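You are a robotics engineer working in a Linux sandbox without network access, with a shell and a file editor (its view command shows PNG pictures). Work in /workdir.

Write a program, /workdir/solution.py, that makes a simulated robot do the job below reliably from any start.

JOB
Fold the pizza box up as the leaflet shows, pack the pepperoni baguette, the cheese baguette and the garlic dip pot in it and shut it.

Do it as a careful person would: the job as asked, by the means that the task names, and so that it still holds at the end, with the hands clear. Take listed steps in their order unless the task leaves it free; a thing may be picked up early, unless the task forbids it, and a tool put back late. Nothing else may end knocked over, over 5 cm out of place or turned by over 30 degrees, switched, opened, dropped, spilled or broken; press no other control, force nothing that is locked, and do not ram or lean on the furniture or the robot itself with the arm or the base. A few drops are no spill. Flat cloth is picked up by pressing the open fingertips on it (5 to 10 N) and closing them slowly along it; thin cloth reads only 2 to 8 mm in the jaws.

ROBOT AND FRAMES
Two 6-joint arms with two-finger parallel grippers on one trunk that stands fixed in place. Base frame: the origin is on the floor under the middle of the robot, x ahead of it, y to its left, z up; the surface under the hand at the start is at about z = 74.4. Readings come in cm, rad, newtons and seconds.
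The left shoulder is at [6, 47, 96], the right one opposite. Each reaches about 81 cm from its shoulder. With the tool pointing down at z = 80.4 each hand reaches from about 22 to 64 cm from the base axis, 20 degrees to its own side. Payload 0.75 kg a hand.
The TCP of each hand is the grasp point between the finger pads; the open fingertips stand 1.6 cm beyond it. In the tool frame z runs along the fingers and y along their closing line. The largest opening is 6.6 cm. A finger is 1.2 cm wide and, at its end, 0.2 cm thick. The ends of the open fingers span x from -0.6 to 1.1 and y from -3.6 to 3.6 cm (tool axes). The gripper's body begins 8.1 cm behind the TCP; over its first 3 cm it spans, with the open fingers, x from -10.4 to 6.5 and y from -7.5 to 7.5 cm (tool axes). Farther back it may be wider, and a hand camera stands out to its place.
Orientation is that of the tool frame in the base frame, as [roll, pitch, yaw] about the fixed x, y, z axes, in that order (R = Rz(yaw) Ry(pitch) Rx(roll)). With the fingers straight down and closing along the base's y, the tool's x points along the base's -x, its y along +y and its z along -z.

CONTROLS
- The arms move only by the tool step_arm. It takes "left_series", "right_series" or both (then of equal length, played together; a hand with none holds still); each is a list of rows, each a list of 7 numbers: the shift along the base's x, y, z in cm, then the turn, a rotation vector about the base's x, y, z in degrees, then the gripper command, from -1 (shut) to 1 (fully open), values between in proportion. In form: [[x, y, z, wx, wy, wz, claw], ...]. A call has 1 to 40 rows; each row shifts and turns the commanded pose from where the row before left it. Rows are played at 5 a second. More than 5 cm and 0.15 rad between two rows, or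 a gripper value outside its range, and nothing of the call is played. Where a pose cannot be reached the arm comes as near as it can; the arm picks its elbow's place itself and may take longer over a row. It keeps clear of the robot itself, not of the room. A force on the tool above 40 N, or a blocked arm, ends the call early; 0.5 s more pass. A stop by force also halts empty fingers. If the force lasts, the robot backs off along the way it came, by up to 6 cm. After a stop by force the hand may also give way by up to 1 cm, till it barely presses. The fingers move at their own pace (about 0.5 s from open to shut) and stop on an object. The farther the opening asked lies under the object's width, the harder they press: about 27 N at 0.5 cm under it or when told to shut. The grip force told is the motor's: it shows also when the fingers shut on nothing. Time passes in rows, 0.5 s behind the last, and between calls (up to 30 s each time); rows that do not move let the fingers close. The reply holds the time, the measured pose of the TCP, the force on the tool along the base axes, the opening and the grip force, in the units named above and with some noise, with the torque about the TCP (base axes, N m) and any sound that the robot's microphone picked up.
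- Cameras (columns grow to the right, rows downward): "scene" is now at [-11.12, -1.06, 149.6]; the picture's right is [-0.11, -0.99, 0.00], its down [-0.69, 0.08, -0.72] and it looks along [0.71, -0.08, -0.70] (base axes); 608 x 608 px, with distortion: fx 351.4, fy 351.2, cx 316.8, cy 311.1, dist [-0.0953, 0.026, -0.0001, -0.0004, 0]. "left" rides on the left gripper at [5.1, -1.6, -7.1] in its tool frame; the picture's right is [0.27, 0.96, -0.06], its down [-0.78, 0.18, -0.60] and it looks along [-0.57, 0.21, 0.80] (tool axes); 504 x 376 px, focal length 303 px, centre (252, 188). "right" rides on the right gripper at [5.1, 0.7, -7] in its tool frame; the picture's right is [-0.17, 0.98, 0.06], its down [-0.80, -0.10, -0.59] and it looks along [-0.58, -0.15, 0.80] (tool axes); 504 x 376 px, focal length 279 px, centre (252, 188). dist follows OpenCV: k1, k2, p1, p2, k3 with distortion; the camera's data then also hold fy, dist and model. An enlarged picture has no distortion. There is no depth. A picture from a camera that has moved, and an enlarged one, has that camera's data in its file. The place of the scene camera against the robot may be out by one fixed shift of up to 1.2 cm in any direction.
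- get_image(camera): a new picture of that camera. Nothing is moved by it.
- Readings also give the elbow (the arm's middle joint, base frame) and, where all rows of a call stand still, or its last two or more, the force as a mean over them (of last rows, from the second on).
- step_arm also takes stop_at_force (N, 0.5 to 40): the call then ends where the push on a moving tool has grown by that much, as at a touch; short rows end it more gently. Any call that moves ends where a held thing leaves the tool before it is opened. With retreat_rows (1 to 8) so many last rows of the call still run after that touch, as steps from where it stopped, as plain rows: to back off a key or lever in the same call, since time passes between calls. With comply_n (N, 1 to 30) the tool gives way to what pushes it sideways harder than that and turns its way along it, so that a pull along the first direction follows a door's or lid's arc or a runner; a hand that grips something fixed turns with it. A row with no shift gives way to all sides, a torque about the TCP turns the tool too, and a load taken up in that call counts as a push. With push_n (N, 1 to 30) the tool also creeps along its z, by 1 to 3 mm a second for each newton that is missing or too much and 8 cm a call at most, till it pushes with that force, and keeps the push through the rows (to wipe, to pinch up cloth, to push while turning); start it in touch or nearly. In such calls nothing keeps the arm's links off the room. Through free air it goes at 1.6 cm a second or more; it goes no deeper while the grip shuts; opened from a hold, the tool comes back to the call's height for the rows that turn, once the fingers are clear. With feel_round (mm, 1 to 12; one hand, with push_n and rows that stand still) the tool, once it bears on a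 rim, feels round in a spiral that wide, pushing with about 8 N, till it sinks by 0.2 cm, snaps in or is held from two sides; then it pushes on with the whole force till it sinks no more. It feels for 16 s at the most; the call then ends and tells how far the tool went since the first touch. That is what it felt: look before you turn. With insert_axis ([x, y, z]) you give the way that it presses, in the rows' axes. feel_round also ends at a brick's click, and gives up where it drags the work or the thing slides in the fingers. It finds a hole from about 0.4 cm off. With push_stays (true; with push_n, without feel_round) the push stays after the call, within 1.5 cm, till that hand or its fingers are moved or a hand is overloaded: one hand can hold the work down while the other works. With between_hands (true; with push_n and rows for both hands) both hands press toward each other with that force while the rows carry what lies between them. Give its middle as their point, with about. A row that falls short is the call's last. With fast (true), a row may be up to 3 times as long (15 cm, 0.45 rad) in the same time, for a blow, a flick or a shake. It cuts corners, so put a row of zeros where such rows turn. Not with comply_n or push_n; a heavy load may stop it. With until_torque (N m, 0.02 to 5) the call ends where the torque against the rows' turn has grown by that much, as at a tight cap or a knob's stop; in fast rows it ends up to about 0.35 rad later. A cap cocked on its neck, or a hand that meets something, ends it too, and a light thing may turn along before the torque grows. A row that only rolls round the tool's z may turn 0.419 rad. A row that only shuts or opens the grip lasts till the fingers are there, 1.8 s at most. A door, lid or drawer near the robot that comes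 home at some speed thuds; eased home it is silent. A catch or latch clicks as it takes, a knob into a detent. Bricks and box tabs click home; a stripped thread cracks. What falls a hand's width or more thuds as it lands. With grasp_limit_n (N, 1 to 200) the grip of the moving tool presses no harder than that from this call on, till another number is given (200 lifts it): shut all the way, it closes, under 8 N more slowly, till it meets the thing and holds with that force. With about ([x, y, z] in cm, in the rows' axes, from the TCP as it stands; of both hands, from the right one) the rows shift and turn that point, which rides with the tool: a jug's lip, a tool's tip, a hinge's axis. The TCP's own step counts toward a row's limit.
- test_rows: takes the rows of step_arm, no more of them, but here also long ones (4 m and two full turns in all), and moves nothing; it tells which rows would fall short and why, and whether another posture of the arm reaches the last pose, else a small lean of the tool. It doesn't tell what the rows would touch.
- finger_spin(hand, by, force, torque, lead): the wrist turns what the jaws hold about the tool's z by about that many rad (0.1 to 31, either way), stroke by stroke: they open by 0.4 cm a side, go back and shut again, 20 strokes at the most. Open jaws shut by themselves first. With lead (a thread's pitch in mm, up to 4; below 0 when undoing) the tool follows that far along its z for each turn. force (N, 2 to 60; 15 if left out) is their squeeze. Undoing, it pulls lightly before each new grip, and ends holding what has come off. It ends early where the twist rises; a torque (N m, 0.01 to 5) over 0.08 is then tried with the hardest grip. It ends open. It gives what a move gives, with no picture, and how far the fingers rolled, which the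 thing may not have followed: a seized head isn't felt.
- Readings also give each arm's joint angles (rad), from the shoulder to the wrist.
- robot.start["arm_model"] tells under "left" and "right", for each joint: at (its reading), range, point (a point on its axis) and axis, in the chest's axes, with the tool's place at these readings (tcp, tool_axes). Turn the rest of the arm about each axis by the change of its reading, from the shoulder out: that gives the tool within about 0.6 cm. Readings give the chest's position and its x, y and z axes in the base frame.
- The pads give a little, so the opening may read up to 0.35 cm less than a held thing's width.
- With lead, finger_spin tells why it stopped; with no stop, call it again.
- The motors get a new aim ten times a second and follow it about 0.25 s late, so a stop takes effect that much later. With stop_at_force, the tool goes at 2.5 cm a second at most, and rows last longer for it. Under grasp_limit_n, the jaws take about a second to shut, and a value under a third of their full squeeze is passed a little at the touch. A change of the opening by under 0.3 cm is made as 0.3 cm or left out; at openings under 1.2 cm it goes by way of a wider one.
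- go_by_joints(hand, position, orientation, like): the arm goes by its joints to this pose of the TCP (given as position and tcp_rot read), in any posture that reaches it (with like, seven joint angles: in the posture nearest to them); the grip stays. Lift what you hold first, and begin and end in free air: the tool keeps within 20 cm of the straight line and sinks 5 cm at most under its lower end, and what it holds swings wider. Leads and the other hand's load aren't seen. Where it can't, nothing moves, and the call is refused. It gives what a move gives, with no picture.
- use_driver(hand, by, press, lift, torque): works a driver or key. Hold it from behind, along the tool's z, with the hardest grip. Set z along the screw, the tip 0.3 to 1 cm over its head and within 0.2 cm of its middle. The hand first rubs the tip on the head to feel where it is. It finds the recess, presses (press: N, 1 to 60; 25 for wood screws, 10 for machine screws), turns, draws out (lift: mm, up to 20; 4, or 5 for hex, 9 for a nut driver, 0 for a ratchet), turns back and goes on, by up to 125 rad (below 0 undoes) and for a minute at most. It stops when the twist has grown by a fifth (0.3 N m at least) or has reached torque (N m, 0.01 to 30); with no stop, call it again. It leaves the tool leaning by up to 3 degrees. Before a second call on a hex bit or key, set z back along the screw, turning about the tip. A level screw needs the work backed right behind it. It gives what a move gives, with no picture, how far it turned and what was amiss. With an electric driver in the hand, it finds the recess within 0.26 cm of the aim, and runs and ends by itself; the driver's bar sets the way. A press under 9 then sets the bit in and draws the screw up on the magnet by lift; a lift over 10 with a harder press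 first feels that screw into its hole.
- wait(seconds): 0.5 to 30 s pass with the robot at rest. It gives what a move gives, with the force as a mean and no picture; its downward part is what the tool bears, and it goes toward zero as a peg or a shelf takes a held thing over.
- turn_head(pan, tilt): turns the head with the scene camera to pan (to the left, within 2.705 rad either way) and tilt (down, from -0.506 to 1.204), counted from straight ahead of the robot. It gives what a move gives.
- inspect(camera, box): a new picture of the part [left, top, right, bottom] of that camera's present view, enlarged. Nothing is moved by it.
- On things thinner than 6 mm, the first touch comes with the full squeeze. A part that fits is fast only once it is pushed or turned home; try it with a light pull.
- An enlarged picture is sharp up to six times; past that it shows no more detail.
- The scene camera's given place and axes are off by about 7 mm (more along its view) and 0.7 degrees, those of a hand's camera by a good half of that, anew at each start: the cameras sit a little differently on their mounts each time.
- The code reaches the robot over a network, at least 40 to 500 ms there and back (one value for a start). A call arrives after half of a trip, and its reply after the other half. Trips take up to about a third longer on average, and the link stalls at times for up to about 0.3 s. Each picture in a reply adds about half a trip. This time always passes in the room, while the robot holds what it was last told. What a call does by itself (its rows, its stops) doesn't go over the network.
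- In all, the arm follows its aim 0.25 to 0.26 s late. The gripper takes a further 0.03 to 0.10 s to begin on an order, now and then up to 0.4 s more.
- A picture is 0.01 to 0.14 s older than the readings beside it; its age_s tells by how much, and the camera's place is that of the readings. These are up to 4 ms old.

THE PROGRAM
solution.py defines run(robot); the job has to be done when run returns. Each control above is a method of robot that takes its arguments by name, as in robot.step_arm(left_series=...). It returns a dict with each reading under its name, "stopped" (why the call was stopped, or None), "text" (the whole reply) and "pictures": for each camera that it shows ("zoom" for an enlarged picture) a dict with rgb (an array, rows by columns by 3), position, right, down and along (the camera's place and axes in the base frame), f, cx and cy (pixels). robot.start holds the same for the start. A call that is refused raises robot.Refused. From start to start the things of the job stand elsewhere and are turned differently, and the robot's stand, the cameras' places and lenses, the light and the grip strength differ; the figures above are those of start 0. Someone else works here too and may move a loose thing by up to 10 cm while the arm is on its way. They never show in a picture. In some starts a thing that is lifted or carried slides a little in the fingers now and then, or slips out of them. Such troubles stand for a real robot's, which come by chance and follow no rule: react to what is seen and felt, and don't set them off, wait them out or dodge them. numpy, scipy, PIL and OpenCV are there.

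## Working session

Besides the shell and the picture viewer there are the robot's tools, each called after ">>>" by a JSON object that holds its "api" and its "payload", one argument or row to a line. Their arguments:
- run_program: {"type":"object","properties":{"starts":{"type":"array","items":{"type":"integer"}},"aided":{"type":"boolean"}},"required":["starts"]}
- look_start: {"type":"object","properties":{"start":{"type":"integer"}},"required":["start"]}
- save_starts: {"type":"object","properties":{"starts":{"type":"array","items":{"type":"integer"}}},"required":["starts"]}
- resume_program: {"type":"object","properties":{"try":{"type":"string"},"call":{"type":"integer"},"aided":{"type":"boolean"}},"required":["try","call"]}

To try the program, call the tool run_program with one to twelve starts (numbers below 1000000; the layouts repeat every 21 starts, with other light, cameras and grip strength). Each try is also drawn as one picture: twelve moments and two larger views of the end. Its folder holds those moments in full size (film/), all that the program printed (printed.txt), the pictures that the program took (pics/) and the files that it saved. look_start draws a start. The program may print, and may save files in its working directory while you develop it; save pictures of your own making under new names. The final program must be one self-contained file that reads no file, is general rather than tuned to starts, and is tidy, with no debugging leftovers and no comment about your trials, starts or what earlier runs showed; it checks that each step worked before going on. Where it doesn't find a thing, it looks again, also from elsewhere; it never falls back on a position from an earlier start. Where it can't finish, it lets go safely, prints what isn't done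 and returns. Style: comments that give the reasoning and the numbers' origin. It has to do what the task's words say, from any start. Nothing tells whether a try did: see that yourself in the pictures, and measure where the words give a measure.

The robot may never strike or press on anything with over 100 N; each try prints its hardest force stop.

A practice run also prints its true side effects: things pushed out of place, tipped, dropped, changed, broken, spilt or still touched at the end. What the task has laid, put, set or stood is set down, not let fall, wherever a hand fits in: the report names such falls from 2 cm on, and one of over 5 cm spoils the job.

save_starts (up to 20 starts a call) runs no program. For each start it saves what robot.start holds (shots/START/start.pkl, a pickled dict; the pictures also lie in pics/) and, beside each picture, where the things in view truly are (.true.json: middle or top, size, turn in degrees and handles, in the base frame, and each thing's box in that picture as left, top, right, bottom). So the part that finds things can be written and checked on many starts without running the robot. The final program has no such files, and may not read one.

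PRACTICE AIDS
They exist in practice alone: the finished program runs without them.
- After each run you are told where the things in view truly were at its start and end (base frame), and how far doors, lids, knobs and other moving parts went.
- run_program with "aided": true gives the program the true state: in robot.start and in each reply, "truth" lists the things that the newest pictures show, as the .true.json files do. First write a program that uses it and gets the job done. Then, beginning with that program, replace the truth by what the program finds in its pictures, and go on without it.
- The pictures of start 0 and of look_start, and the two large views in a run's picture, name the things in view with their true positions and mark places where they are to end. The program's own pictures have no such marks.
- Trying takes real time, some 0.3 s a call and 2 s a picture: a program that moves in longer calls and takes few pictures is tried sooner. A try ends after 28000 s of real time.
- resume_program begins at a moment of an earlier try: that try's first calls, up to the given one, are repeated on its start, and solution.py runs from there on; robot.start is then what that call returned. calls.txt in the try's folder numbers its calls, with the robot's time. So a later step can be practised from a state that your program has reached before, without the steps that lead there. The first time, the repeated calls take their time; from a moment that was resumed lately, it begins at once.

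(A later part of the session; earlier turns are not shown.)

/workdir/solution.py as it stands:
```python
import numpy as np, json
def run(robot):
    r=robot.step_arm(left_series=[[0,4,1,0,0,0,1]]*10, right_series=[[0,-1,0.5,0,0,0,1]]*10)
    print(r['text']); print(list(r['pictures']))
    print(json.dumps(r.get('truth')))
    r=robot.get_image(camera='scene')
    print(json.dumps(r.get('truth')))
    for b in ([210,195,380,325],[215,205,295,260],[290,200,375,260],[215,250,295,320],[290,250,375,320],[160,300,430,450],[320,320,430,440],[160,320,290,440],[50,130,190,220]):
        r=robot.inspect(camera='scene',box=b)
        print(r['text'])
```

```bash
cd /workdir; ls runs/002_start0 runs/002_start0/*; head -c 2500 runs/002_start0/printed.txt; cat runs/002_start0/calls.txt | cut -c1-200
cat > /workdir/mont.py <<'E'
import sys
from PIL import Image, ImageDraw
def mont(files,out,cols=3,scale=1.0):
    ims=[Image.open(f).convert('RGB') for f in files]
    w=int(max(i.width for i in ims)*scale); h=int(max(i.height for i in ims)*scale)
    rows=(len(ims)+cols-1)//cols
    W=Image.new('RGB',(w*min(cols,len(ims)),h*rows))
    for i,m in enumerate(ims):
        m=m.resize((int(m.width*scale),int(m.height*scale)),Image.LANCZOS)
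        d=ImageDraw.Draw(m); d.text((3,3),'/'.join(files[i].split('/')[-2:])[-45:],fill=(255,255,0),stroke_width=1,stroke_fill=(0,0,0))
        W.paste(m,(w*(i%cols),h*(i//cols)))
    W.save(out)
if __name__=='__main__':
    mont(sys.argv[3:],'/tmp/m.png',int(sys.argv[1]),float(sys.argv[2]))
E
python3 mont.py 3 1 runs/002_start0/pics/*zoom*.png
```

```text
runs/002_start0/calls.txt
runs/002_start0/film.png
runs/002_start0/printed.txt
runs/002_start0/solution.py

runs/002_start0:
calls.txt
film
film.png
pics
printed.txt
solution.py

runs/002_start0/film:
00_0s.png
01_0s.png
02_3s.png
03_3s.png
04_3s.png
05_3s.png
06_9s.png
07_9s.png
08_9s.png
09_9s.png
10_10s.png
11_10s.png

runs/002_start0/pics:
000_left.json
000_left.png
000_right.json
000_right.png
000_scene.json
000_scene.png
002_scene.json
002_scene.png
003_zoom.json
003_zoom.png
004_zoom.json
004_zoom.png
005_zoom.json
005_zoom.png
006_zoom.json
006_zoom.png
007_zoom.json
007_zoom.png
008_zoom.json
008_zoom.png
009_zoom.json
009_zoom.png
010_zoom.json
010_zoom.png
012_zoom.json
012_zoom.png
time: 2.8
left_position: [28.83, 40.57, 105.5]
left_tcp_rot: [-3.138, -0.005, 3.137]
left_contact_force: [7.9, -3.3, 2.9]
left_ft_torque: [-0.15, -0.29, 0.04]
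left_grip_width: 6.59
left_gripper_force: 0.0
left_joint angles: [0.269, -0.4, 0.0, 1.986, 0.005, 1.56, 0.264]
left_elbow: [-0.0, 48.61, 126.0]
right_position: [32.39, -48.28, 103.37]
right_tcp_rot: [3.138, -0.028, -3.141]
right_contact_force: [1.8, 0.1, -6.3]
right_ft_torque: [0.06, -0.29, -0.02]
right_grip_width: 6.59
right_gripper_force: 0.0
right_joint angles: [-0.051, -0.288, 0.0, 1.963, 0.002, 1.496, -0.052]
right_elbow: [3.2, -46.9, 126.48]
left joints allow a turn about the tool's z of: [3.316, -2.793]
right joints allow a turn about the tool's z of: [2.967, -2.967]
chest position: [-0.0, 0.0, 96.0]
chest axes: [[1.0, 0.0, 0.0], [0.0, 1.0, 0.0], [0.0, 0.0, 1.0]]
head pan, tilt: [-0.11, 0.773]
[]
[{"name": "pizza box", "centre": [41.9, -10.1, 74.5], "size": [20.3, 21.3, 0.3], "yaw": -8.0, "tilt": 0, "foot_top_z": [74.4, 74.7]}, {"name": "pepperoni baguette", "centre": [44.8, -55.5, 75.6], "size": [12.4, 4.8, 1.7], "yaw": -104.0, "tilt": 0, "foot_top_z": [74.8, 76.4]}, {"name": "pizza box inside", "top": [41.9, -10.0, 74.7], "size": [17.6, 17.6], "yaw": -8.0}, {"name": "cheese baguette", "centre": [33.3, -50.2, 75.6], "size": [12.4, 4.8, 1.7], "yaw": -112.0, "tilt": 0, "foot_top_z": [74.8, 76.4]}, {"name": "garlic dip pot", "centre": [41.2, 39.2, 75.5], "size": [4.6, 4.6, 2.3], "yaw": -126.0, "tilt": 0, "foot_top_z": [74.4, 76.7]}, {"name": "baking tray", "centre": [40.0, -52.2, 74.9], "size": [16.4, 20.6, 0.9], "yaw": 73.0, "tilt": 0, "foot_top_z": [74.4, 75.3]}, {"name": "pizza box inner wall", "centre": [39.3, -28.5, 74.5], "handles": [[39.1, -30.0, 74.5]], "moves": "turns", "axis": [-0.99, 0.14, 0.0], "pivot": [39.7, -26.1, 74.5], "now": 0.0, "shut_open": [90.0, 0.0]}, {"name": "pizza box wall top", "centre": [39.7, -25.8, 74.5], "moves": "turns", "axis": [-0.99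, 0.14, 0.0], "pivot": [39.8, -25.5, 74.5], "now": 0.0, "shut_open": [90.0, 0.0]}, {"name": "pizza box lid flap", "centre": [47.0, 27.2, 74.5], "handles": [[47.1, 28.5, 74.5]], "moves": "turns", "axis": [0.99, -0.14, 0.0], "pivot": [46.7, 25.3, 74.5], "now": 0.0, "shut_open": [90.0, 0.0]}, {"name": "pizza box front wall", "centre": [40.1, -23.1, 74.5], "moves": "turns", "axis": [-0.99, 0.14, 0.0], "pivot": [40.4, -20.7, 74.5], "now": -0.0, "shut_open": [90.0, 0.0]}, {"name": "pizza box left lid wing", "centre": [33.9, 17.1, 74.5], "h1 2.8 s step_arm
2 3.2 s get_image
3 3.9 s inspect
4 4.6 s inspect
5 5.3 s inspect
6 6.0 s inspect
7 6.7 s inspect
8 7.3 s inspect
9 8.0 s inspect
10 8.7 s inspect
11 9.4 s inspect
```

View /tmp/m.png

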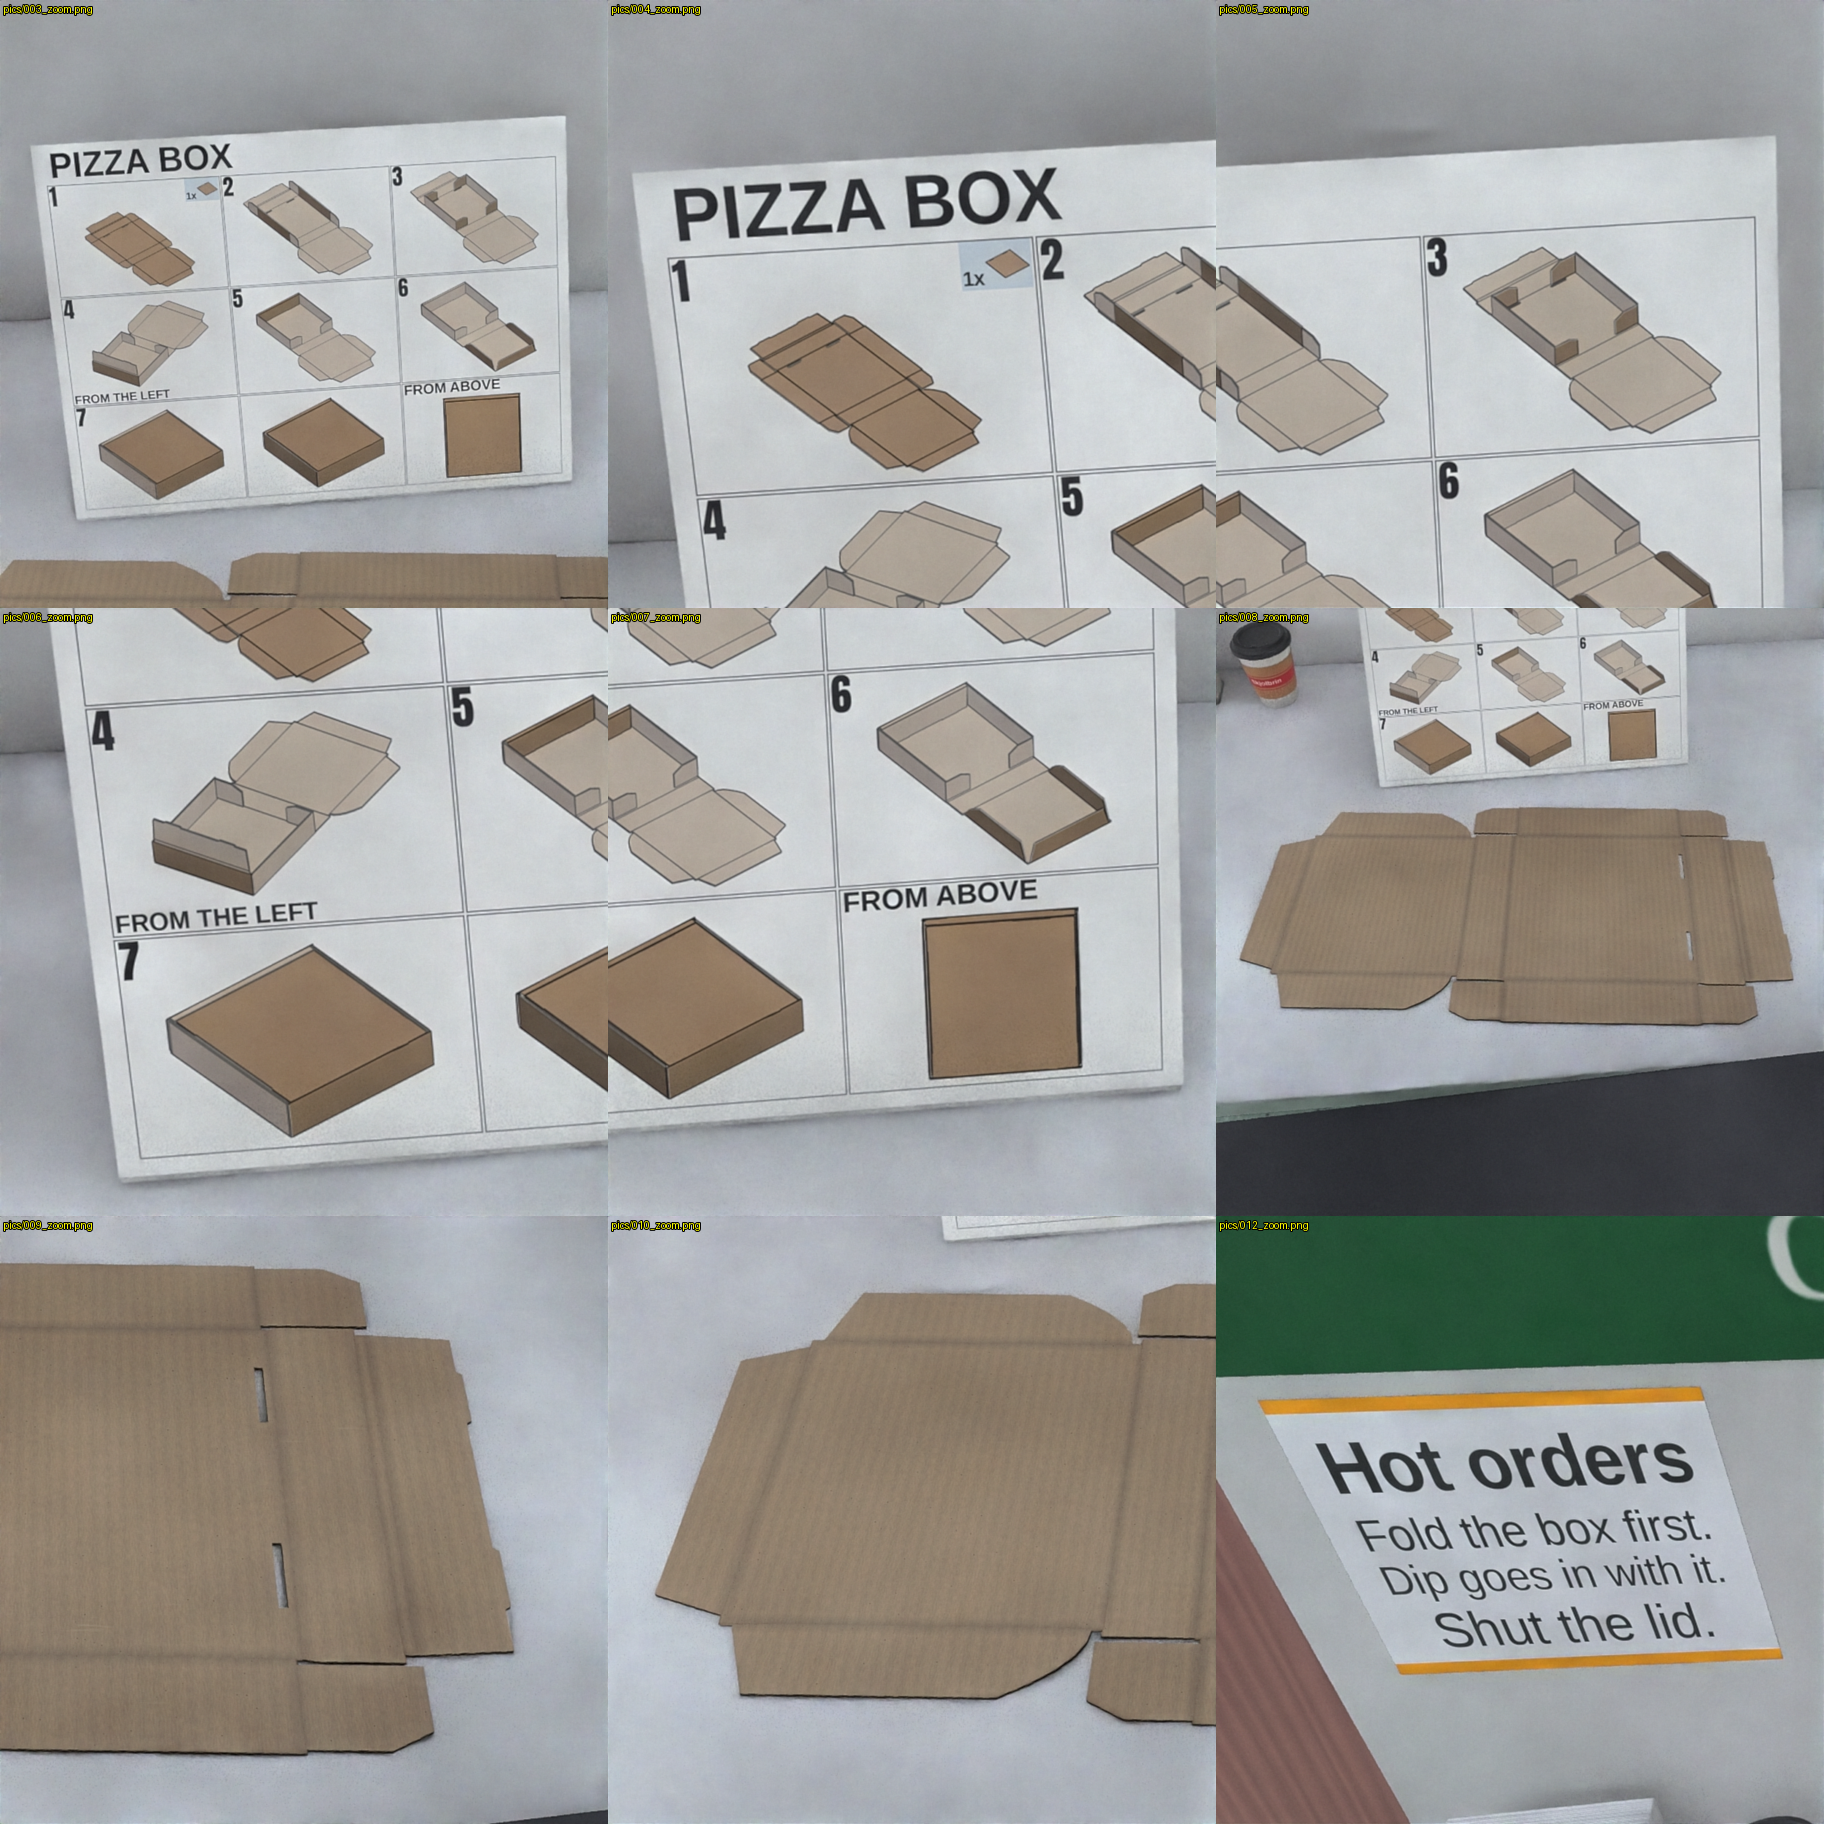

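View /workdir/runs/002_start0/film.png

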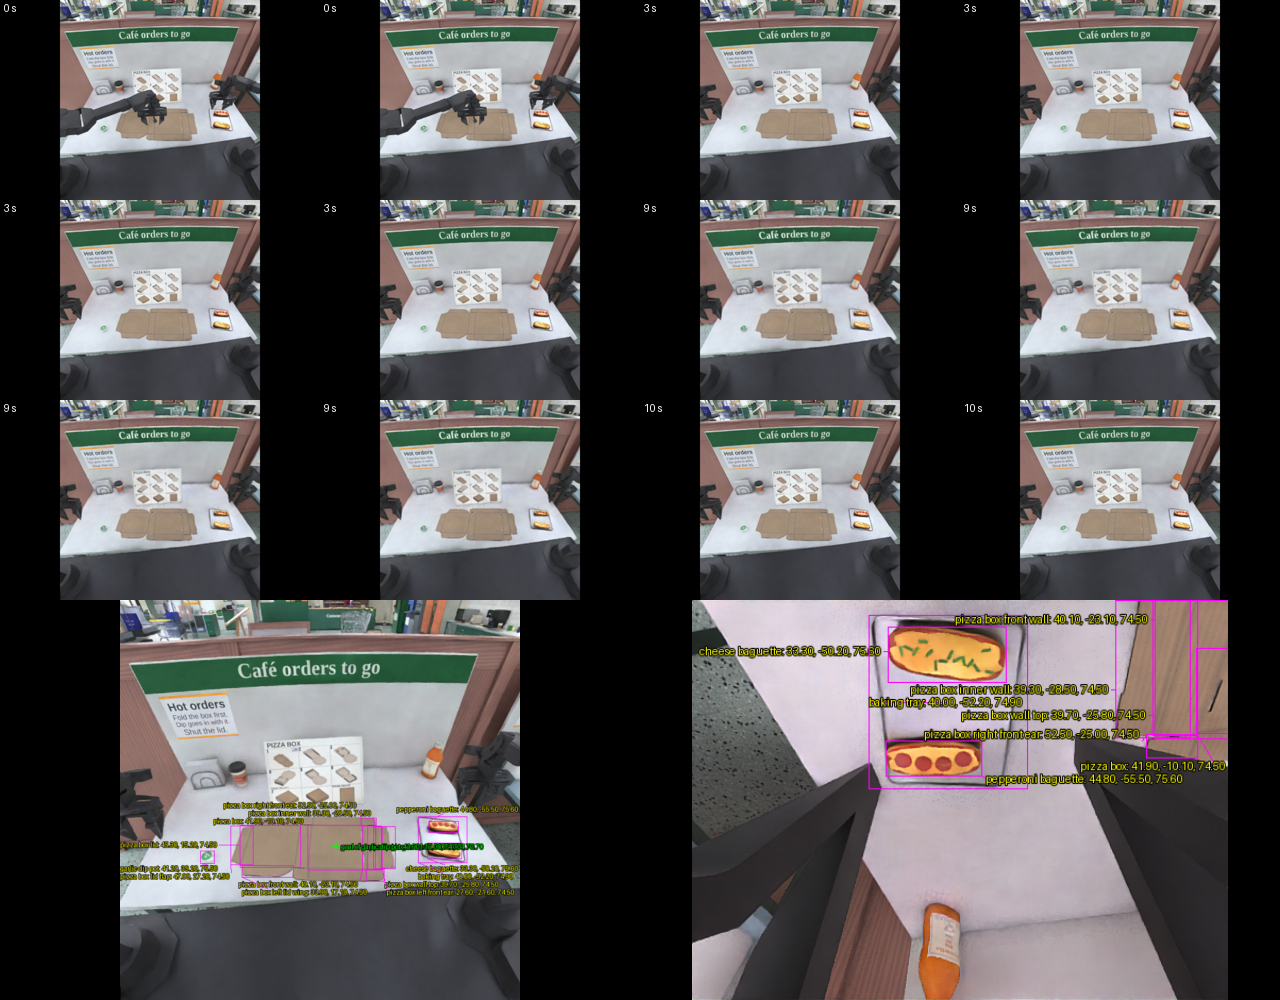

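```bash
cd /workdir; cat > /tmp/geo.py <<'E'
import json,numpy as np,collections
D=collections.defaultdict(list)
for s in range(20):
    T={}
    for c in ['scene','left','right']:
        for t in json.load(open(f'shots/{s}/pics/000_{c}.true.json'))['things']: T[t['name']]=t
    c=np.array(T['pizza box']['centre']); l=np.array(T['pizza box lid']['centre'])
    f=np.array(T['pizza box front wall']['centre']) if 'pizza box front wall' in T else c
    y=(l-f);y/=np.linalg.norm(y); R=np.array([np.cross(y,[0,0,1]),y,[0,0,1]])
    c[2]=T['pizza box']['foot_top_z'][0]
    for n,t in T.items():
        if 'pivot' in t:
            D[n].append(np.r_[R@(t['pivot']-c),R@(t['centre']-c),R@(t.get('handles',[t['centre']])[0]-c)])
np.set_printoptions(precision=2,suppress=True,linewidth=200)
for n,v in D.items(): print(n[10:].ljust(16),len(v),np.mean(v,0),np.std(v,0).max().round(2))
E
python3 /tmp/geo.py; pip list 2>/dev/null | head -40
```

```text
left back ear    18 [-12.63  10.32   0.14 -12.54  13.02   0.14 -11.6   15.07   0.14] 0.05
left side        18 [-10.17  -0.01   0.14 -12.58  -0.     0.14 -12.58  -0.     0.14] 0.05
back wall        20 [-0.01 10.65  0.14 -0.   13.07  0.14 -0.   13.07  0.14] 0.05
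left lid wing    17 [ -9.71  25.63   0.15 -11.6   25.95   0.15 -12.88  27.02   0.15] 0.06
inner wall       17 [ -0.   -16.15   0.15  -0.01 -18.51   0.15   0.   -20.06   0.15] 0.06
wall top         18 [  0.   -15.46   0.14  -0.01 -15.82   0.14  -0.01 -15.82   0.14] 0.05
front wall       16 [  0.01 -10.66   0.14  -0.01 -13.09   0.14  -0.01 -13.09   0.14] 0.05
lid              20 [-0.02 15.44  0.14 -0.   25.62  0.14 -0.   25.62  0.14] 0.05
left front ear   19 [-12.63 -10.33   0.14 -12.57 -13.25   0.14 -11.58 -15.52   0.14] 0.05
right back ear   15 [12.61 10.31  0.15 12.53 13.    0.15 12.11 15.06  0.15] 0.05
right lid wing   11 [ 9.68 25.62  0.15 11.58 25.97  0.15 12.88 27.03  0.15] 0.06
right side       6 [10.16  0.01  0.15 12.56 -0.    0.15 12.56 -0.    0.15] 0.05
lid flap         5 [-0.02 35.74  0.16 -0.03 37.74  0.16  0.   38.94  0.16] 0.06
right front ear  9 [ 12.61 -10.34   0.13  12.55 -13.25   0.13  12.14 -15.53   0.13] 0.05
```

```bash
cd /workdir; cat runs/002_start0/pics/008_zoom.json; cat > /tmp/rect.py <<'E'
import json,numpy as np,cv2
def load(p):
    d=json.load(open(p+'.json')); d['rgb']=cv2.imread(p+'.png'); return d
yaw=np.radians(-7.7); c=np.array([41.9,-10.1,74.7])
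S=28
X,Y=np.meshgrid(np.arange(18,-18,-1/S),np.arange(43,-24,-1/S),indexing='ij')
P=np.stack([c[0]+X*np.cos(yaw)-Y*np.sin(yaw),c[1]+X*np.sin(yaw)+Y*np.cos(yaw),X*0+c[2]],-1)
out=None
for n in ['008','009','010']:
    d=load(f'runs/002_start0/pics/{n}_zoom')
    q=(P-d['position'])@np.array([d['right'],d['down'],d['along']]).T
    u=(d['f']*q[...,0]/q[...,2]+d['cx']).astype('f4'); v=(d['f']*q[...,1]/q[...,2]+d['cy']).astype('f4')
    im=cv2.remap(d['rgb'],u,v,cv2.INTER_CUBIC)
    ok=(u>2)&(v>2)&(u<605)&(v<605)
    if out is None: out=im
    else: out[ok]=im[ok]
cv2.imwrite('/tmp/rect.png',out)
m=((out[...,2].astype(int)-out[...,0])>12).astype('u1')
cs,_=cv2.findContours(m,cv2.RETR_EXTERNAL,cv2.CHAIN_APPROX_NONE)
cn=max(cs,key=cv2.contourArea); ap=cv2.approxPolyDP(cn,3,True)[:,0]
print([(round(18-p[1]/S,2),round(43-p[0]/S,2)) for p in ap.tolist()])
for y in range(-20,45,5): cv2.line(out,(int((43-y)*S),0),(int((43-y)*S),20),(0,0,255)); cv2.putText(out,str(y),(int((43-y)*S),30),0,0.5,(0,0,255))
for x in range(-15,20,5): cv2.line(out,(0,int((18-x)*S)),(20,int((18-x)*S)),(0,0,255)); cv2.putText(out,str(x),(20,int((18-x)*S)),0,0.5,(0,0,255))
cv2.imwrite('/tmp/m.png',out)
E
python3 /tmp/rect.py
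```

```text
{"position": [-11.12, -1.06, 149.6], "right": [-0.1101, -0.9939, 0.0], "down": [-0.6936, 0.0769, -0.7162], "along": [0.7119, -0.0789, -0.6979], "f": 768.5, "cx": 354.1, "cy": 159.3, "age_s": 0.032}[(10.04, -21.29), (10.18, -21.0), (10.39, -16.11), (10.96, -16.0), (11.0, -16.61), (11.25, -16.79), (14.32, -16.75), (15.36, -14.82), (15.29, -10.93), (15.5, -10.64), (15.36, 4.18), (15.46, 6.43), (15.11, 13.93), (14.07, 15.82), (10.86, 15.86), (10.68, 15.71), (10.68, 13.64), (10.54, 13.79), (10.5, 15.39), (10.07, 15.61), (10.18, 16.07), (11.0, 16.32), (12.36, 17.61), (13.96, 20.46), (13.89, 33.68), (9.89, 35.29), (9.82, 35.93), (9.25, 36.11), (8.07, 39.93), (-8.04, 39.82), (-8.43, 39.36), (-9.39, 36.04), (-9.57, 35.82), (-9.96, 35.75), (-10.04, 35.11), (-13.82, 33.54), (-13.96, 33.25), (-13.86, 20.32), (-13.11, 18.82), (-12.04, 17.29), (-11.14, 16.43), (-10.54, 16.07), (-10.04, 16.0), (-9.89, 15.46), (-10.18, 15.36), (-10.21, 10.57), (-10.39, 10.18), (-10.54, 10.36), (-10.46, 13.61), (-10.64, 15.68), (-13.93, 15.57), (-14.93, 13.46), (-14.86, 10.82), (-15.07, 9.21), (-14.93, 3.71), (-14.96, -7.68), (-14.93, -10.61), (-14.71, -10.96), (-14.68, -14.89), (-13.61, -16.86), (-10.43, -16.86), (-10.29, -15.79), (-10.11, -16.07), (-9.75, -16.18), (-9.43, -21.0), (-9.25, -21.36), (-7.18, -21.36), (-6.79, -21.64), (-3.75, -21.61), (-3.5, -21.32), (3.89, -21.29), (4.57, -21.57), (7.11, -21.61), (7.64, -21.57), (7.89, -21.29)]
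```

View /tmp/m.png

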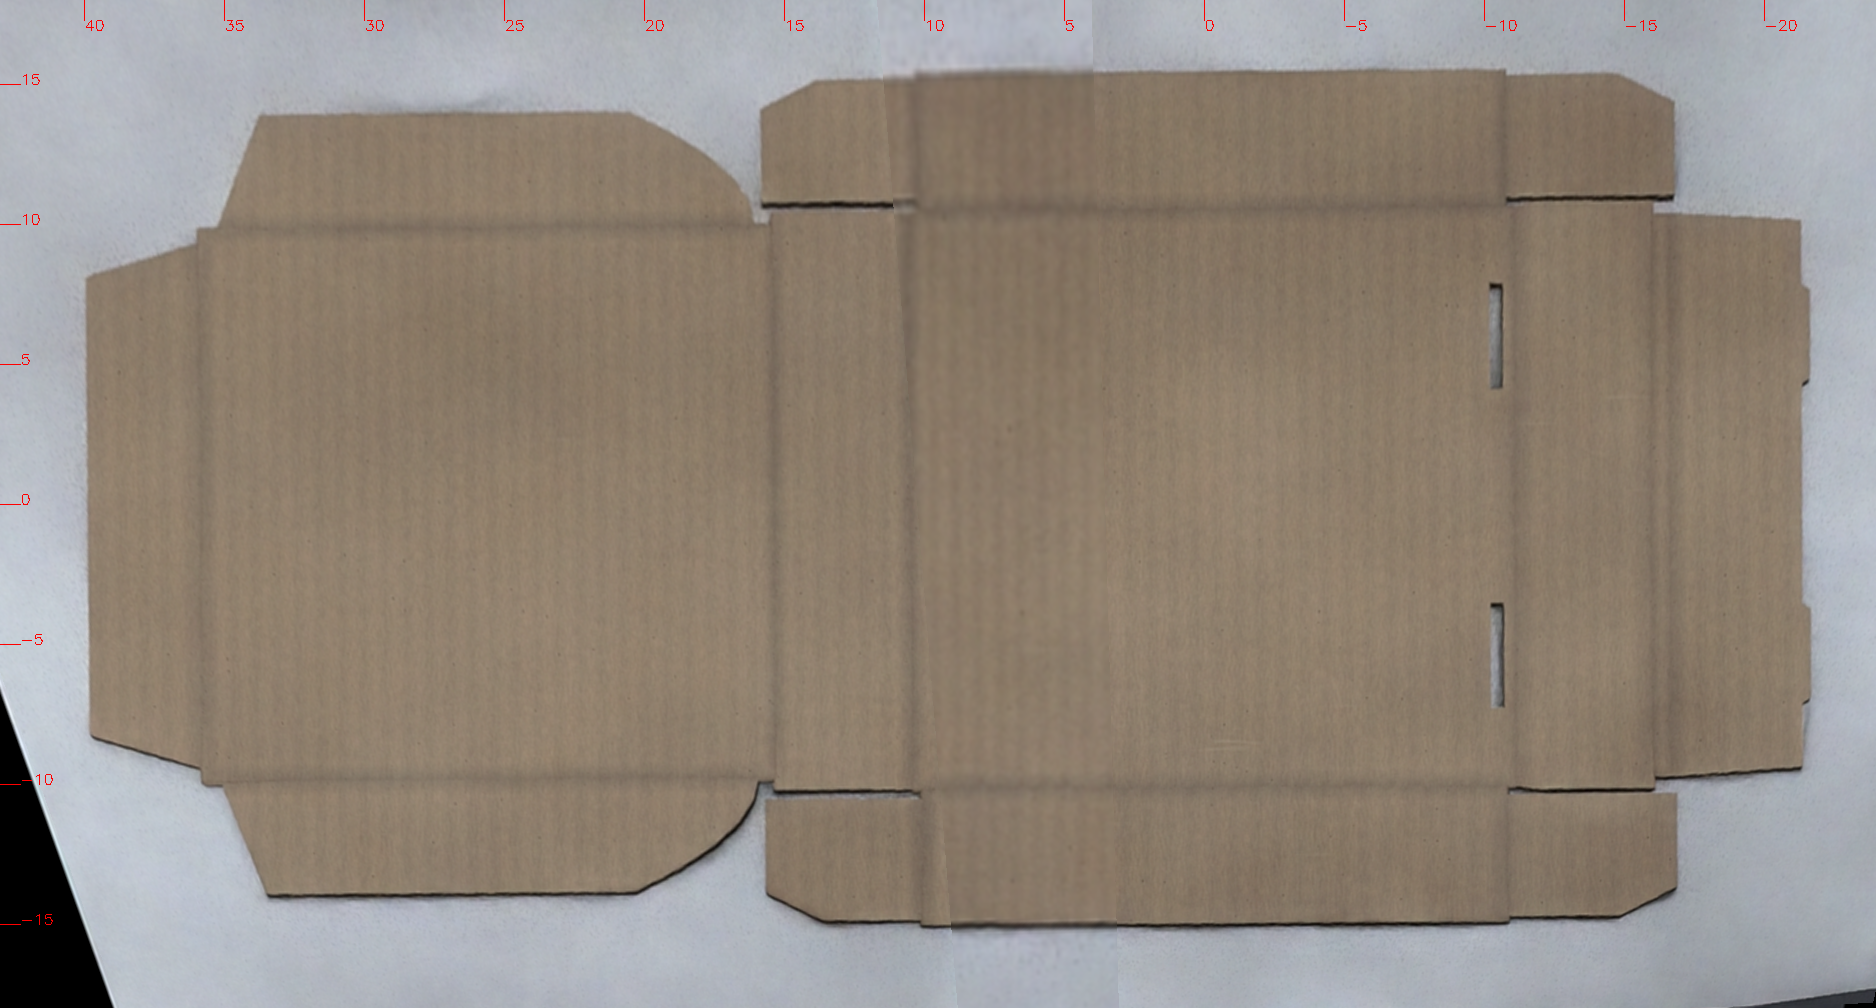

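```bash
mkdir -p /workdir/dev; cd /workdir
cat > dev/lib0.py <<'E'
import numpy as np, json, cv2
from scipy.spatial.transform import Rotation as Rot
np.set_printoptions(precision=2,suppress=True,linewidth=200)
def rv(v): return Rot.from_rotvec(np.radians(v)).as_matrix()
DOWN=np.diag([-1.,1,-1])
class B:
    def __init__(s,robot):
        s.r=robot; s.last=robot.start; s.claw={'left':1,'right':1}
        s.cmd={h:s.pose(h) for h in ('left','right')}
    def pose(s,h): return np.array(s.last[h+'_position']),Rot.from_euler('xyz',s.last[h+'_tcp_rot']).as_matrix()
    def rows(s,h,p,R,claw,v,w,n=None):
        p0,R0=s.cmd[h]; p=p0 if p is None else np.array(p,float); R=R0 if R is None else R
        d=Rot.from_matrix(R@R0.T).as_rotvec(degrees=True)
        if n is None: n=int(max(1,np.ceil(np.linalg.norm(p-p0)/v),np.ceil(np.linalg.norm(d)/w)))
        if claw is not None: s.claw[h]=claw
        s.cmd[h]=(p,R)
        return [[*((p-p0)/n).tolist(),*(d/n).tolist(),float(s.claw[h])]]*n
    def play(s,h,rows,**k):
        for i in range(0,len(rows),40):
            s.last=s.r.step_arm(**{h+'_series':rows[i:i+40]},**k)
            if s.last['stopped']: print('STOP',s.last['stopped']); break
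    def go(s,h,p=None,R=None,claw=None,v=3,w=8,**k):
        s.play(h,s.rows(h,p,R,claw,v,w),**k)
    def show(s,h,tag=''):
        p,R=s.pose(h)
        print(tag,h[0],'t',s.last['time'],'p',p,'err',p-s.cmd[h][0],Rot.from_matrix(R@s.cmd[h][1].T).as_rotvec(degrees=True).round(1),'F',s.last[h+'_contact_force'],'w',s.last[h+'_grip_width'])
    def zoom(s,P,half=30,cam=None):
        c=cam or s.r.start['pictures']['scene']
        q=np.array([c['right'],c['down'],c['along']])@(np.array(P)-c['position']); x=q[:2]/q[2]; r2=x@x
        x=x*(1-0.095*r2+0.026*r2*r2); u,v=c['f']*x+[c['cx'],c['cy']]
        u=np.clip(u,half,608-half);v=np.clip(v,half,608-half)
        return s.r.inspect(camera='scene',box=[int(u-half),int(v-half),int(u+half),int(v+half)])
E
cat > dev/e1.py <<'E'
def run(robot):
    import os
    print(os.getcwd(), os.path.exists('/workdir/dev'))
    print({k:v for k,v in robot.start['pictures']['scene'].items() if k!='rgb'})
    b=B(robot)
    b.go('left',[30,35,100]); b.show('left')
    for i in range(3): b.go('left'); b.show('left','zero')
    for i in range(4): b.go('left',b.cmd['left'][0]+[0,0,-0.3]); b.show('left','dz')
    for i in range(4): b.go('left',b.cmd['left'][0]+[0.3,0,0]); b.show('left','dx')
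    h='right'
    R=rv([0,45,0])@DOWN
    b.go(h,[22,-22,105],R); b.show(h); b.zoom(b.pose(h)[0]-6*R[:,2],80)
    b.go(h,claw=-1); b.show(h); b.zoom(b.pose(h)[0]-3*R[:,2],50); robot.get_image(camera='right')
    R=R@rv([0,0,-60])
    b.go(h,R=R); b.show(h); b.zoom(b.pose(h)[0]-6*R[:,2],80)
    b.go(h,[40,-25,90],DOWN); b.show(h)
    b.go(h,[40,-15,80],DOWN); b.show(h)
    for z in np.arange(78,71.9,-0.5):
        b.go(h,[40,-15,z],v=0.5); b.show(h,'down')
    for i in range(2): b.go(h); b.show(h,'zero')
    b.last=robot.wait(seconds=3); b.show(h,'wait')
    b.go('left',[30,30,100]); b.show(h,'other')
    b.zoom(b.pose(h)[0],50); robot.get_image(camera='right')
    b.go(h,[40,-15,80],v=1); b.show(h,'up')
    print(robot.test_rows(right_series=[[40,0,0,0,0,0,1],[-40,0,0,0,0,0,1],[-25,0,0,0,0,0,1]]))
E
cat dev/lib0.py dev/e1.py > solution.py
```

```text
(no output)
```

>>> {"api": "run_program", "payload": {
  "starts": [0]
}}

```text
start 0: the program ran to its end; ended at 58 s after 42 calls; force stops 1, the hardest at 40 N; side effects: none; picture: runs/003_start0/film.png
truly, at the start (base frame, cm): pizza box middle [41.9, -10.1, 74.5], turned -8.0 degrees; pepperoni baguette middle [44.8, -55.5, 75.6], turned -104.0 degrees; pizza box inside top [41.9, -10.0, 74.7], turned -8.0 degrees; cheese baguette middle [33.3, -50.2, 75.6], turned -112.0 degrees; garlic dip pot middle [41.2, 39.2, 75.5], turned -126.0 degrees; pizza box left back ear middle [31.2, 4.5, 74.5], turned to 0.0 degrees (shut 90.0, open 0.0); pizza box left side middle [29.4, -8.4, 74.5], turned to 0.0 degrees (shut 90.0, open 0.0); pizza box back wall middle [43.6, 2.8, 74.5], turned to -0.0 degrees (shut 90.0, open 0.0); pizza box left lid wing middle [33.9, 17.1, 74.5], turned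 to 0.0 degrees (shut 90.0, open 0.0); pizza box inner wall middle [39.3, -28.5, 74.5], turned to 0.0 degrees (shut 90.0, open 0.0); pizza box wall top middle [39.7, -25.8, 74.5], turned to 0.0 degrees (shut 90.0, open 0.0); baking tray middle [40.0, -52.2, 74.9], turned 73.0 degrees; pizza box front wall middle [40.1, -23.1, 74.5], turned to -0.0 degrees (shut 90.0, open 0.0); pizza box lid middle [45.3, 15.2, 74.5], turned to 0.0 degrees (shut 90.0, open 0.0); pizza box left front ear middle [27.6, -21.6, 74.5], turned to -0.0 degrees (shut 90.0, open 0.0); pizza box right back ear middle [56.0, 1.1, 74.5], turned to 0.0 degrees (shut 90.0, open 0.0)
truly, at the end (base frame, cm): pizza box middle [42.1, -9.9, 74.5], turned -8.0 degrees; pepperoni baguette middle [44.8, -55.5, 75.6], turned -104.0 degrees; pizza box inside top [42.2, -9.8, 74.7], turned -8.0 degrees; cheese baguette middle [33.3, -50.2, 75.6], turned -112.0 degrees; garlic dip pot middle [41.2, 39.2, 75.5], turned -126.0 degrees; pizza box front wall middle [40.4, -22.9, 74.5], turned to 0.0 degrees (shut 90.0, open 0.0); pizza box wall top middle [40.0, -25.6, 74.5], turned to -0.0 degrees (shut 90.0, open 0.0); pizza box left side middle [29.7, -8.2, 74.5], turned to 0.0 degrees (shut 90.0, open 0.0); pizza box left front ear middle [27.9, -21.3, 74.5], turned to 0.0 degrees (shut 90.0, open 0.0); pizza box inner wall middle [39.6, -28.3, 74.5], turned to -0.0 degrees (shut 90.0, open 0.0); pizza box right side middle [54.6, -11.6, 74.5], turned to 0.0 degrees (shut 90.0, open 0.0); pizza box right front ear middle [52.8, -24.8, 74.5], turned to 0.0 degrees (shut 90.0, open 0.0); pizza box back wall middle [43.9, 3.0, 74.5], turned to -0.0 degrees (shut 90.0, open 0.0); pizza box left back ear middle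 [31.5, 4.7, 74.5], turned to 0.0 degrees (shut 90.0, open 0.0); pizza box right back ear middle [56.3, 1.3, 74.5], turned to 0.0 degrees (shut 90.0, open 0.0); pizza box left lid wing middle [34.2, 17.4, 74.5], turned to 0.0 degrees (shut 90.0, open 0.0)
truly, parts that move: pizza box left back ear turns from 90 (shut) to 0 (open) degrees: 0 at the start, 0 to 0 on the way, 0 at the end; pizza box left side turns from 90 (shut) to 0 (open) degrees: 0 at the start, 0 to 0 on the way, 0 at the end; pizza box back wall turns from 90 (shut) to 0 (open) degrees: -0 at the start, -0 to -0 on the way, -0 at the end; pizza box left lid wing turns from 90 (shut) to 0 (open) degrees: 0 at the start, 0 to 0 on the way, 0 at the end; pizza box inner wall turns from 90 (shut) to 0 (open) degrees: 0 at the start, 0 to 0 on the way, -0 at the end; pizza box wall top turns from 90 (shut) to 0 (open) degrees: 0 at the start, 0 to 0 on the way, -0 at the end; pizza box front wall turns from 90 (shut) to 0 (open) degrees: -0 at the start, -0 to -0 on the way, 0 at the end; pizza box lid turns from 90 (shut) to 0 (open) degrees: 0 at the start, 0 to 0 on the way, -0 at the end
.14] [-0.5  0.4  0. ] F [-7.8, -7.6, 3.3] w 0.0
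down r t 31.8 p [ 39.92 -15.38  77.92] err [-0.08 -0.38 -0.08] [-0.4  0.3 -0.1] F [-5.4, -4.9, 4.6] w 0.0
down r t 33.0 p [ 39.96 -15.33  77.48] err [-0.04 -0.33 -0.02] [-0.3  0.2 -0.2] F [-4.6, -4.0, 4.3] w 0.0
down r t 34.2 p [ 40.04 -15.28  77.1 ] err [ 0.04 -0.28  0.1 ] [-0.1  0.  -0.2] F [-1.2, -1.7, 4.4] w 0.0
down r t 35.3 p [ 40.04 -15.27  76.57] err [ 0.04 -0.27  0.07] [-0.1  0.  -0.2] F [-0.9, -0.5, 4.9] w 0.0
down r t 36.5 p [ 40.05 -15.25  76.1 ] err [ 0.05 -0.25  0.1 ] [-0.1  0.  -0.2] F [-1.3, -1.5, 5.8] w 0.0
down r t 37.7 p [ 40.1  -15.22  76.09] err [ 0.1  -0.22  0.59] [-0.  -0.1 -0.2] F [-2.8, -3.4, 14.5] w 0.0
down r t 38.8 p [ 40.18 -15.16  76.09] err [ 0.18 -0.16  1.09] [ 0.2 -0.4 -0.2] F [-6.1, -6.6, 23.0] w 0.0
down r t 40.0 p [ 40.27 -15.04  76.1 ] err [ 0.27 -0.04  1.6 ] [ 0.5 -0.6 -0.1] F [-13.0, -11.3, 30.4] w 0.0
STOP stopped in row 1 (right hand): the force on the tool passed its limit at 40 N (the readings are from after the stop); the commanded pose is now the measured one
down r t 41.5 p [ 40.5  -14.66  76.14] err [0.5  0.34 2.14] [ 1.2 -1.4 -0.2] F [2.0, 2.7, -0.4] w 0.0
down r t 42.7 p [ 40.54 -14.65  76.15] err [0.54 0.35 2.65] [ 1.3 -1.5 -0.1] F [1.1, 2.4, 4.5] w 0.0
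down r t 43.8 p [ 40.59 -14.62  76.11] err [0.59 0.38 3.11] [ 1.4 -1.6 -0.1] F [-5.5, -4.2, 14.0] w 0.05
down r t 45.0 p [ 40.62 -14.58  76.1 ] err [0.62 0.42 3.6 ] [ 1.5 -1.7 -0.1] F [-7.3, -6.9, 20.4] w 0.08
down r t 46.2 p [ 40.7  -14.46  76.1 ] err [0.7  0.54 4.1 ] [ 1.9 -2.  -0. ] F [-10.3, -10.7, 27.7] w 0.1
zero r t 47.3 p [ 40.7  -14.45  76.1 ] err [0.7  0.55 4.1 ] [ 1.9 -2.  -0. ] F [-11.3, -10.1, 27.4] w 0.1
zero r t 48.5 p [ 40.71 -14.45  76.1 ] err [0.71 0.55 4.1 ] [ 1.9 -2.  -0. ] F [-11.0, -9.7, 27.7] w 0.1
wait r t 52.5 p [ 40.72 -14.44  76.1 ] err [0.72 0.56 4.1 ] [ 1.9 -2.  -0. ] F [-10.6, -10.4, 26.4] w 0.1
other r t 53.8 p [ 40.72 -14.44  76.1 ] err [0.72 0.56 4.1 ] [ 1.9 -2.  -0. ] F [-12.1, -9.5, 27.8] w 0.1
up r t 57.8 p [ 40.08 -15.04  81.01] err [ 0.08 -0.04  1.01] [0. 0. 0.] F [0.6, 2.1, -8.3] w 0.0
{'stopped': None, 'text': 'right hand would fall short: row 1, 2, 3 (row 1: joint 2 at its end (1 is at the shoulder); short by 23.1 cm and 0.0 rad; no clear posture reaches the last pose from here)', 'right hand would fall short': 'row 1, 2, 3 (row 1: joint 2 at its end (1 is at the shoulder); short by 23.1 cm and 0.0 rad; no clear posture reaches the last pose from here)', 'pictures': {}}
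```

```bash
cd /workdir; head -20 runs/003_start0/printed.txt; python3 mont.py 3 1 $(ls runs/003_start0/pics/*.png | grep -v 000_)
```

```text
/workdir/runs/003_start0 True
{'position': array([-11.12,  -1.06, 149.6 ]), 'right': array([-0.11, -0.99,  0.  ]), 'down': array([-0.69,  0.08, -0.72]), 'along': array([ 0.71, -0.08, -0.7 ]), 'f': 351.4, 'cx': 316.8, 'cy': 311.1, 'fy': 351.2, 'dist': array([-0.1 ,  0.03, -0.  , -0.  ,  0.  ]), 'model': 'radial', 'age_s': 0.047}
 l t 3.1 p [ 30.22  34.55 100.44] err [ 0.22 -0.45  0.44] [-0.8  0.1  0.1] F [8.5, -5.8, 0.7] w 6.59
zero l t 4.3 p [ 30.2   34.58 100.44] err [ 0.2  -0.42  0.44] [-0.8  0.1  0.1] F [8.7, -5.9, 1.5] w 6.59
zero l t 5.5 p [ 30.19  34.58 100.44] err [ 0.19 -0.42  0.44] [-0.8  0.1  0.1] F [9.4, -5.6, 1.4] w 6.59
zero l t 6.6 p [ 30.19  34.58 100.44] err [ 0.19 -0.42  0.44] [-0.8  0.1  0.1] F [8.0, -5.3, 1.2] w 6.59
dz l t 7.8 p [ 30.03  34.68 100.19] err [ 0.03 -0.32  0.49] [-0.7  0.5  0. ] F [9.2, -5.0, 3.4] w 6.59
dz l t 8.9 p [30.04 34.7  99.99] err [ 0.04 -0.3   0.59] [-0.7  0.4  0. ] F [6.8, -3.9, 3.9] w 6.59
dz l t 10.1 p [30.05 34.7  99.8 ] err [ 0.05 -0.3   0.7 ] [-0.8  0.2  0. ] F [5.7, -2.7, 3.9] w 6.59
dz l t 11.2 p [30.03 34.73 99.51] err [ 0.03 -0.27  0.71] [-0.8  0.1  0. ] F [4.7, -3.2, 4.2] w 6.59
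dx l t 12.4 p [30.06 34.76 99.47] err [-0.24 -0.24  0.67] [-0.8  0.2  0. ] F [-5.8, 1.7, 0.7] w 6.59
dx l t 13.6 p [30.19 34.85 99.26] err [-0.41 -0.15  0.46] [-0.7  0.5  0.1] F [-7.3, 3.9, -1.8] w 6.59
dx l t 14.7 p [30.47 34.91 99.28] err [-0.43 -0.09  0.48] [-0.7  0.5  0.1] F [-8.2, 3.1, -1.6] w 6.59
dx l t 15.8 p [30.79 34.93 99.22] err [-0.41 -0.07  0.42] [-0.7  0.4  0.1] F [-7.8, 3.1, -1.6] w 6.59
 r t 18.2 p [ 22.19 -22.25 104.93] err [ 0.19 -0.25 -0.07] [-0.6 -0.7 -0.3] F [-6.4, -6.4, -3.5] w 6.59
 r t 20.5 p [ 22.15 -22.19 104.96] err [ 0.15 -0.19 -0.04] [-0.6 -0.2 -0.3] F [-1.8, -4.1, -0.7] w 0.0
 r t 24.4 p [ 22.06 -22.04 105.02] err [ 0.06 -0.04  0.02] [-0.3  0.2 -0.6] F [-6.9, -5.1, -2.6] w 0.0
 r t 28.1 p [ 40.02 -25.16  90.24] err [ 0.02 -0.16  0.24] [ 0.4  0.1 -0.3] F [-0.5, 0.1, 4.5] w 0.0
 r t 30.1 p [ 39.76 -15.49  79.86] err [-0.24 -0.49 -0.14] [-0.5  0.4  0. ] F [-7.8, -7.6, 3.3] w 0.0
down r t 31.8 p [ 39.92 -15.38  77.92] err [-0.08 -0.38 -0.08] [-0.4  0.3 -0.1] F [-5.4, -4.9, 4.6] w 0.0
```

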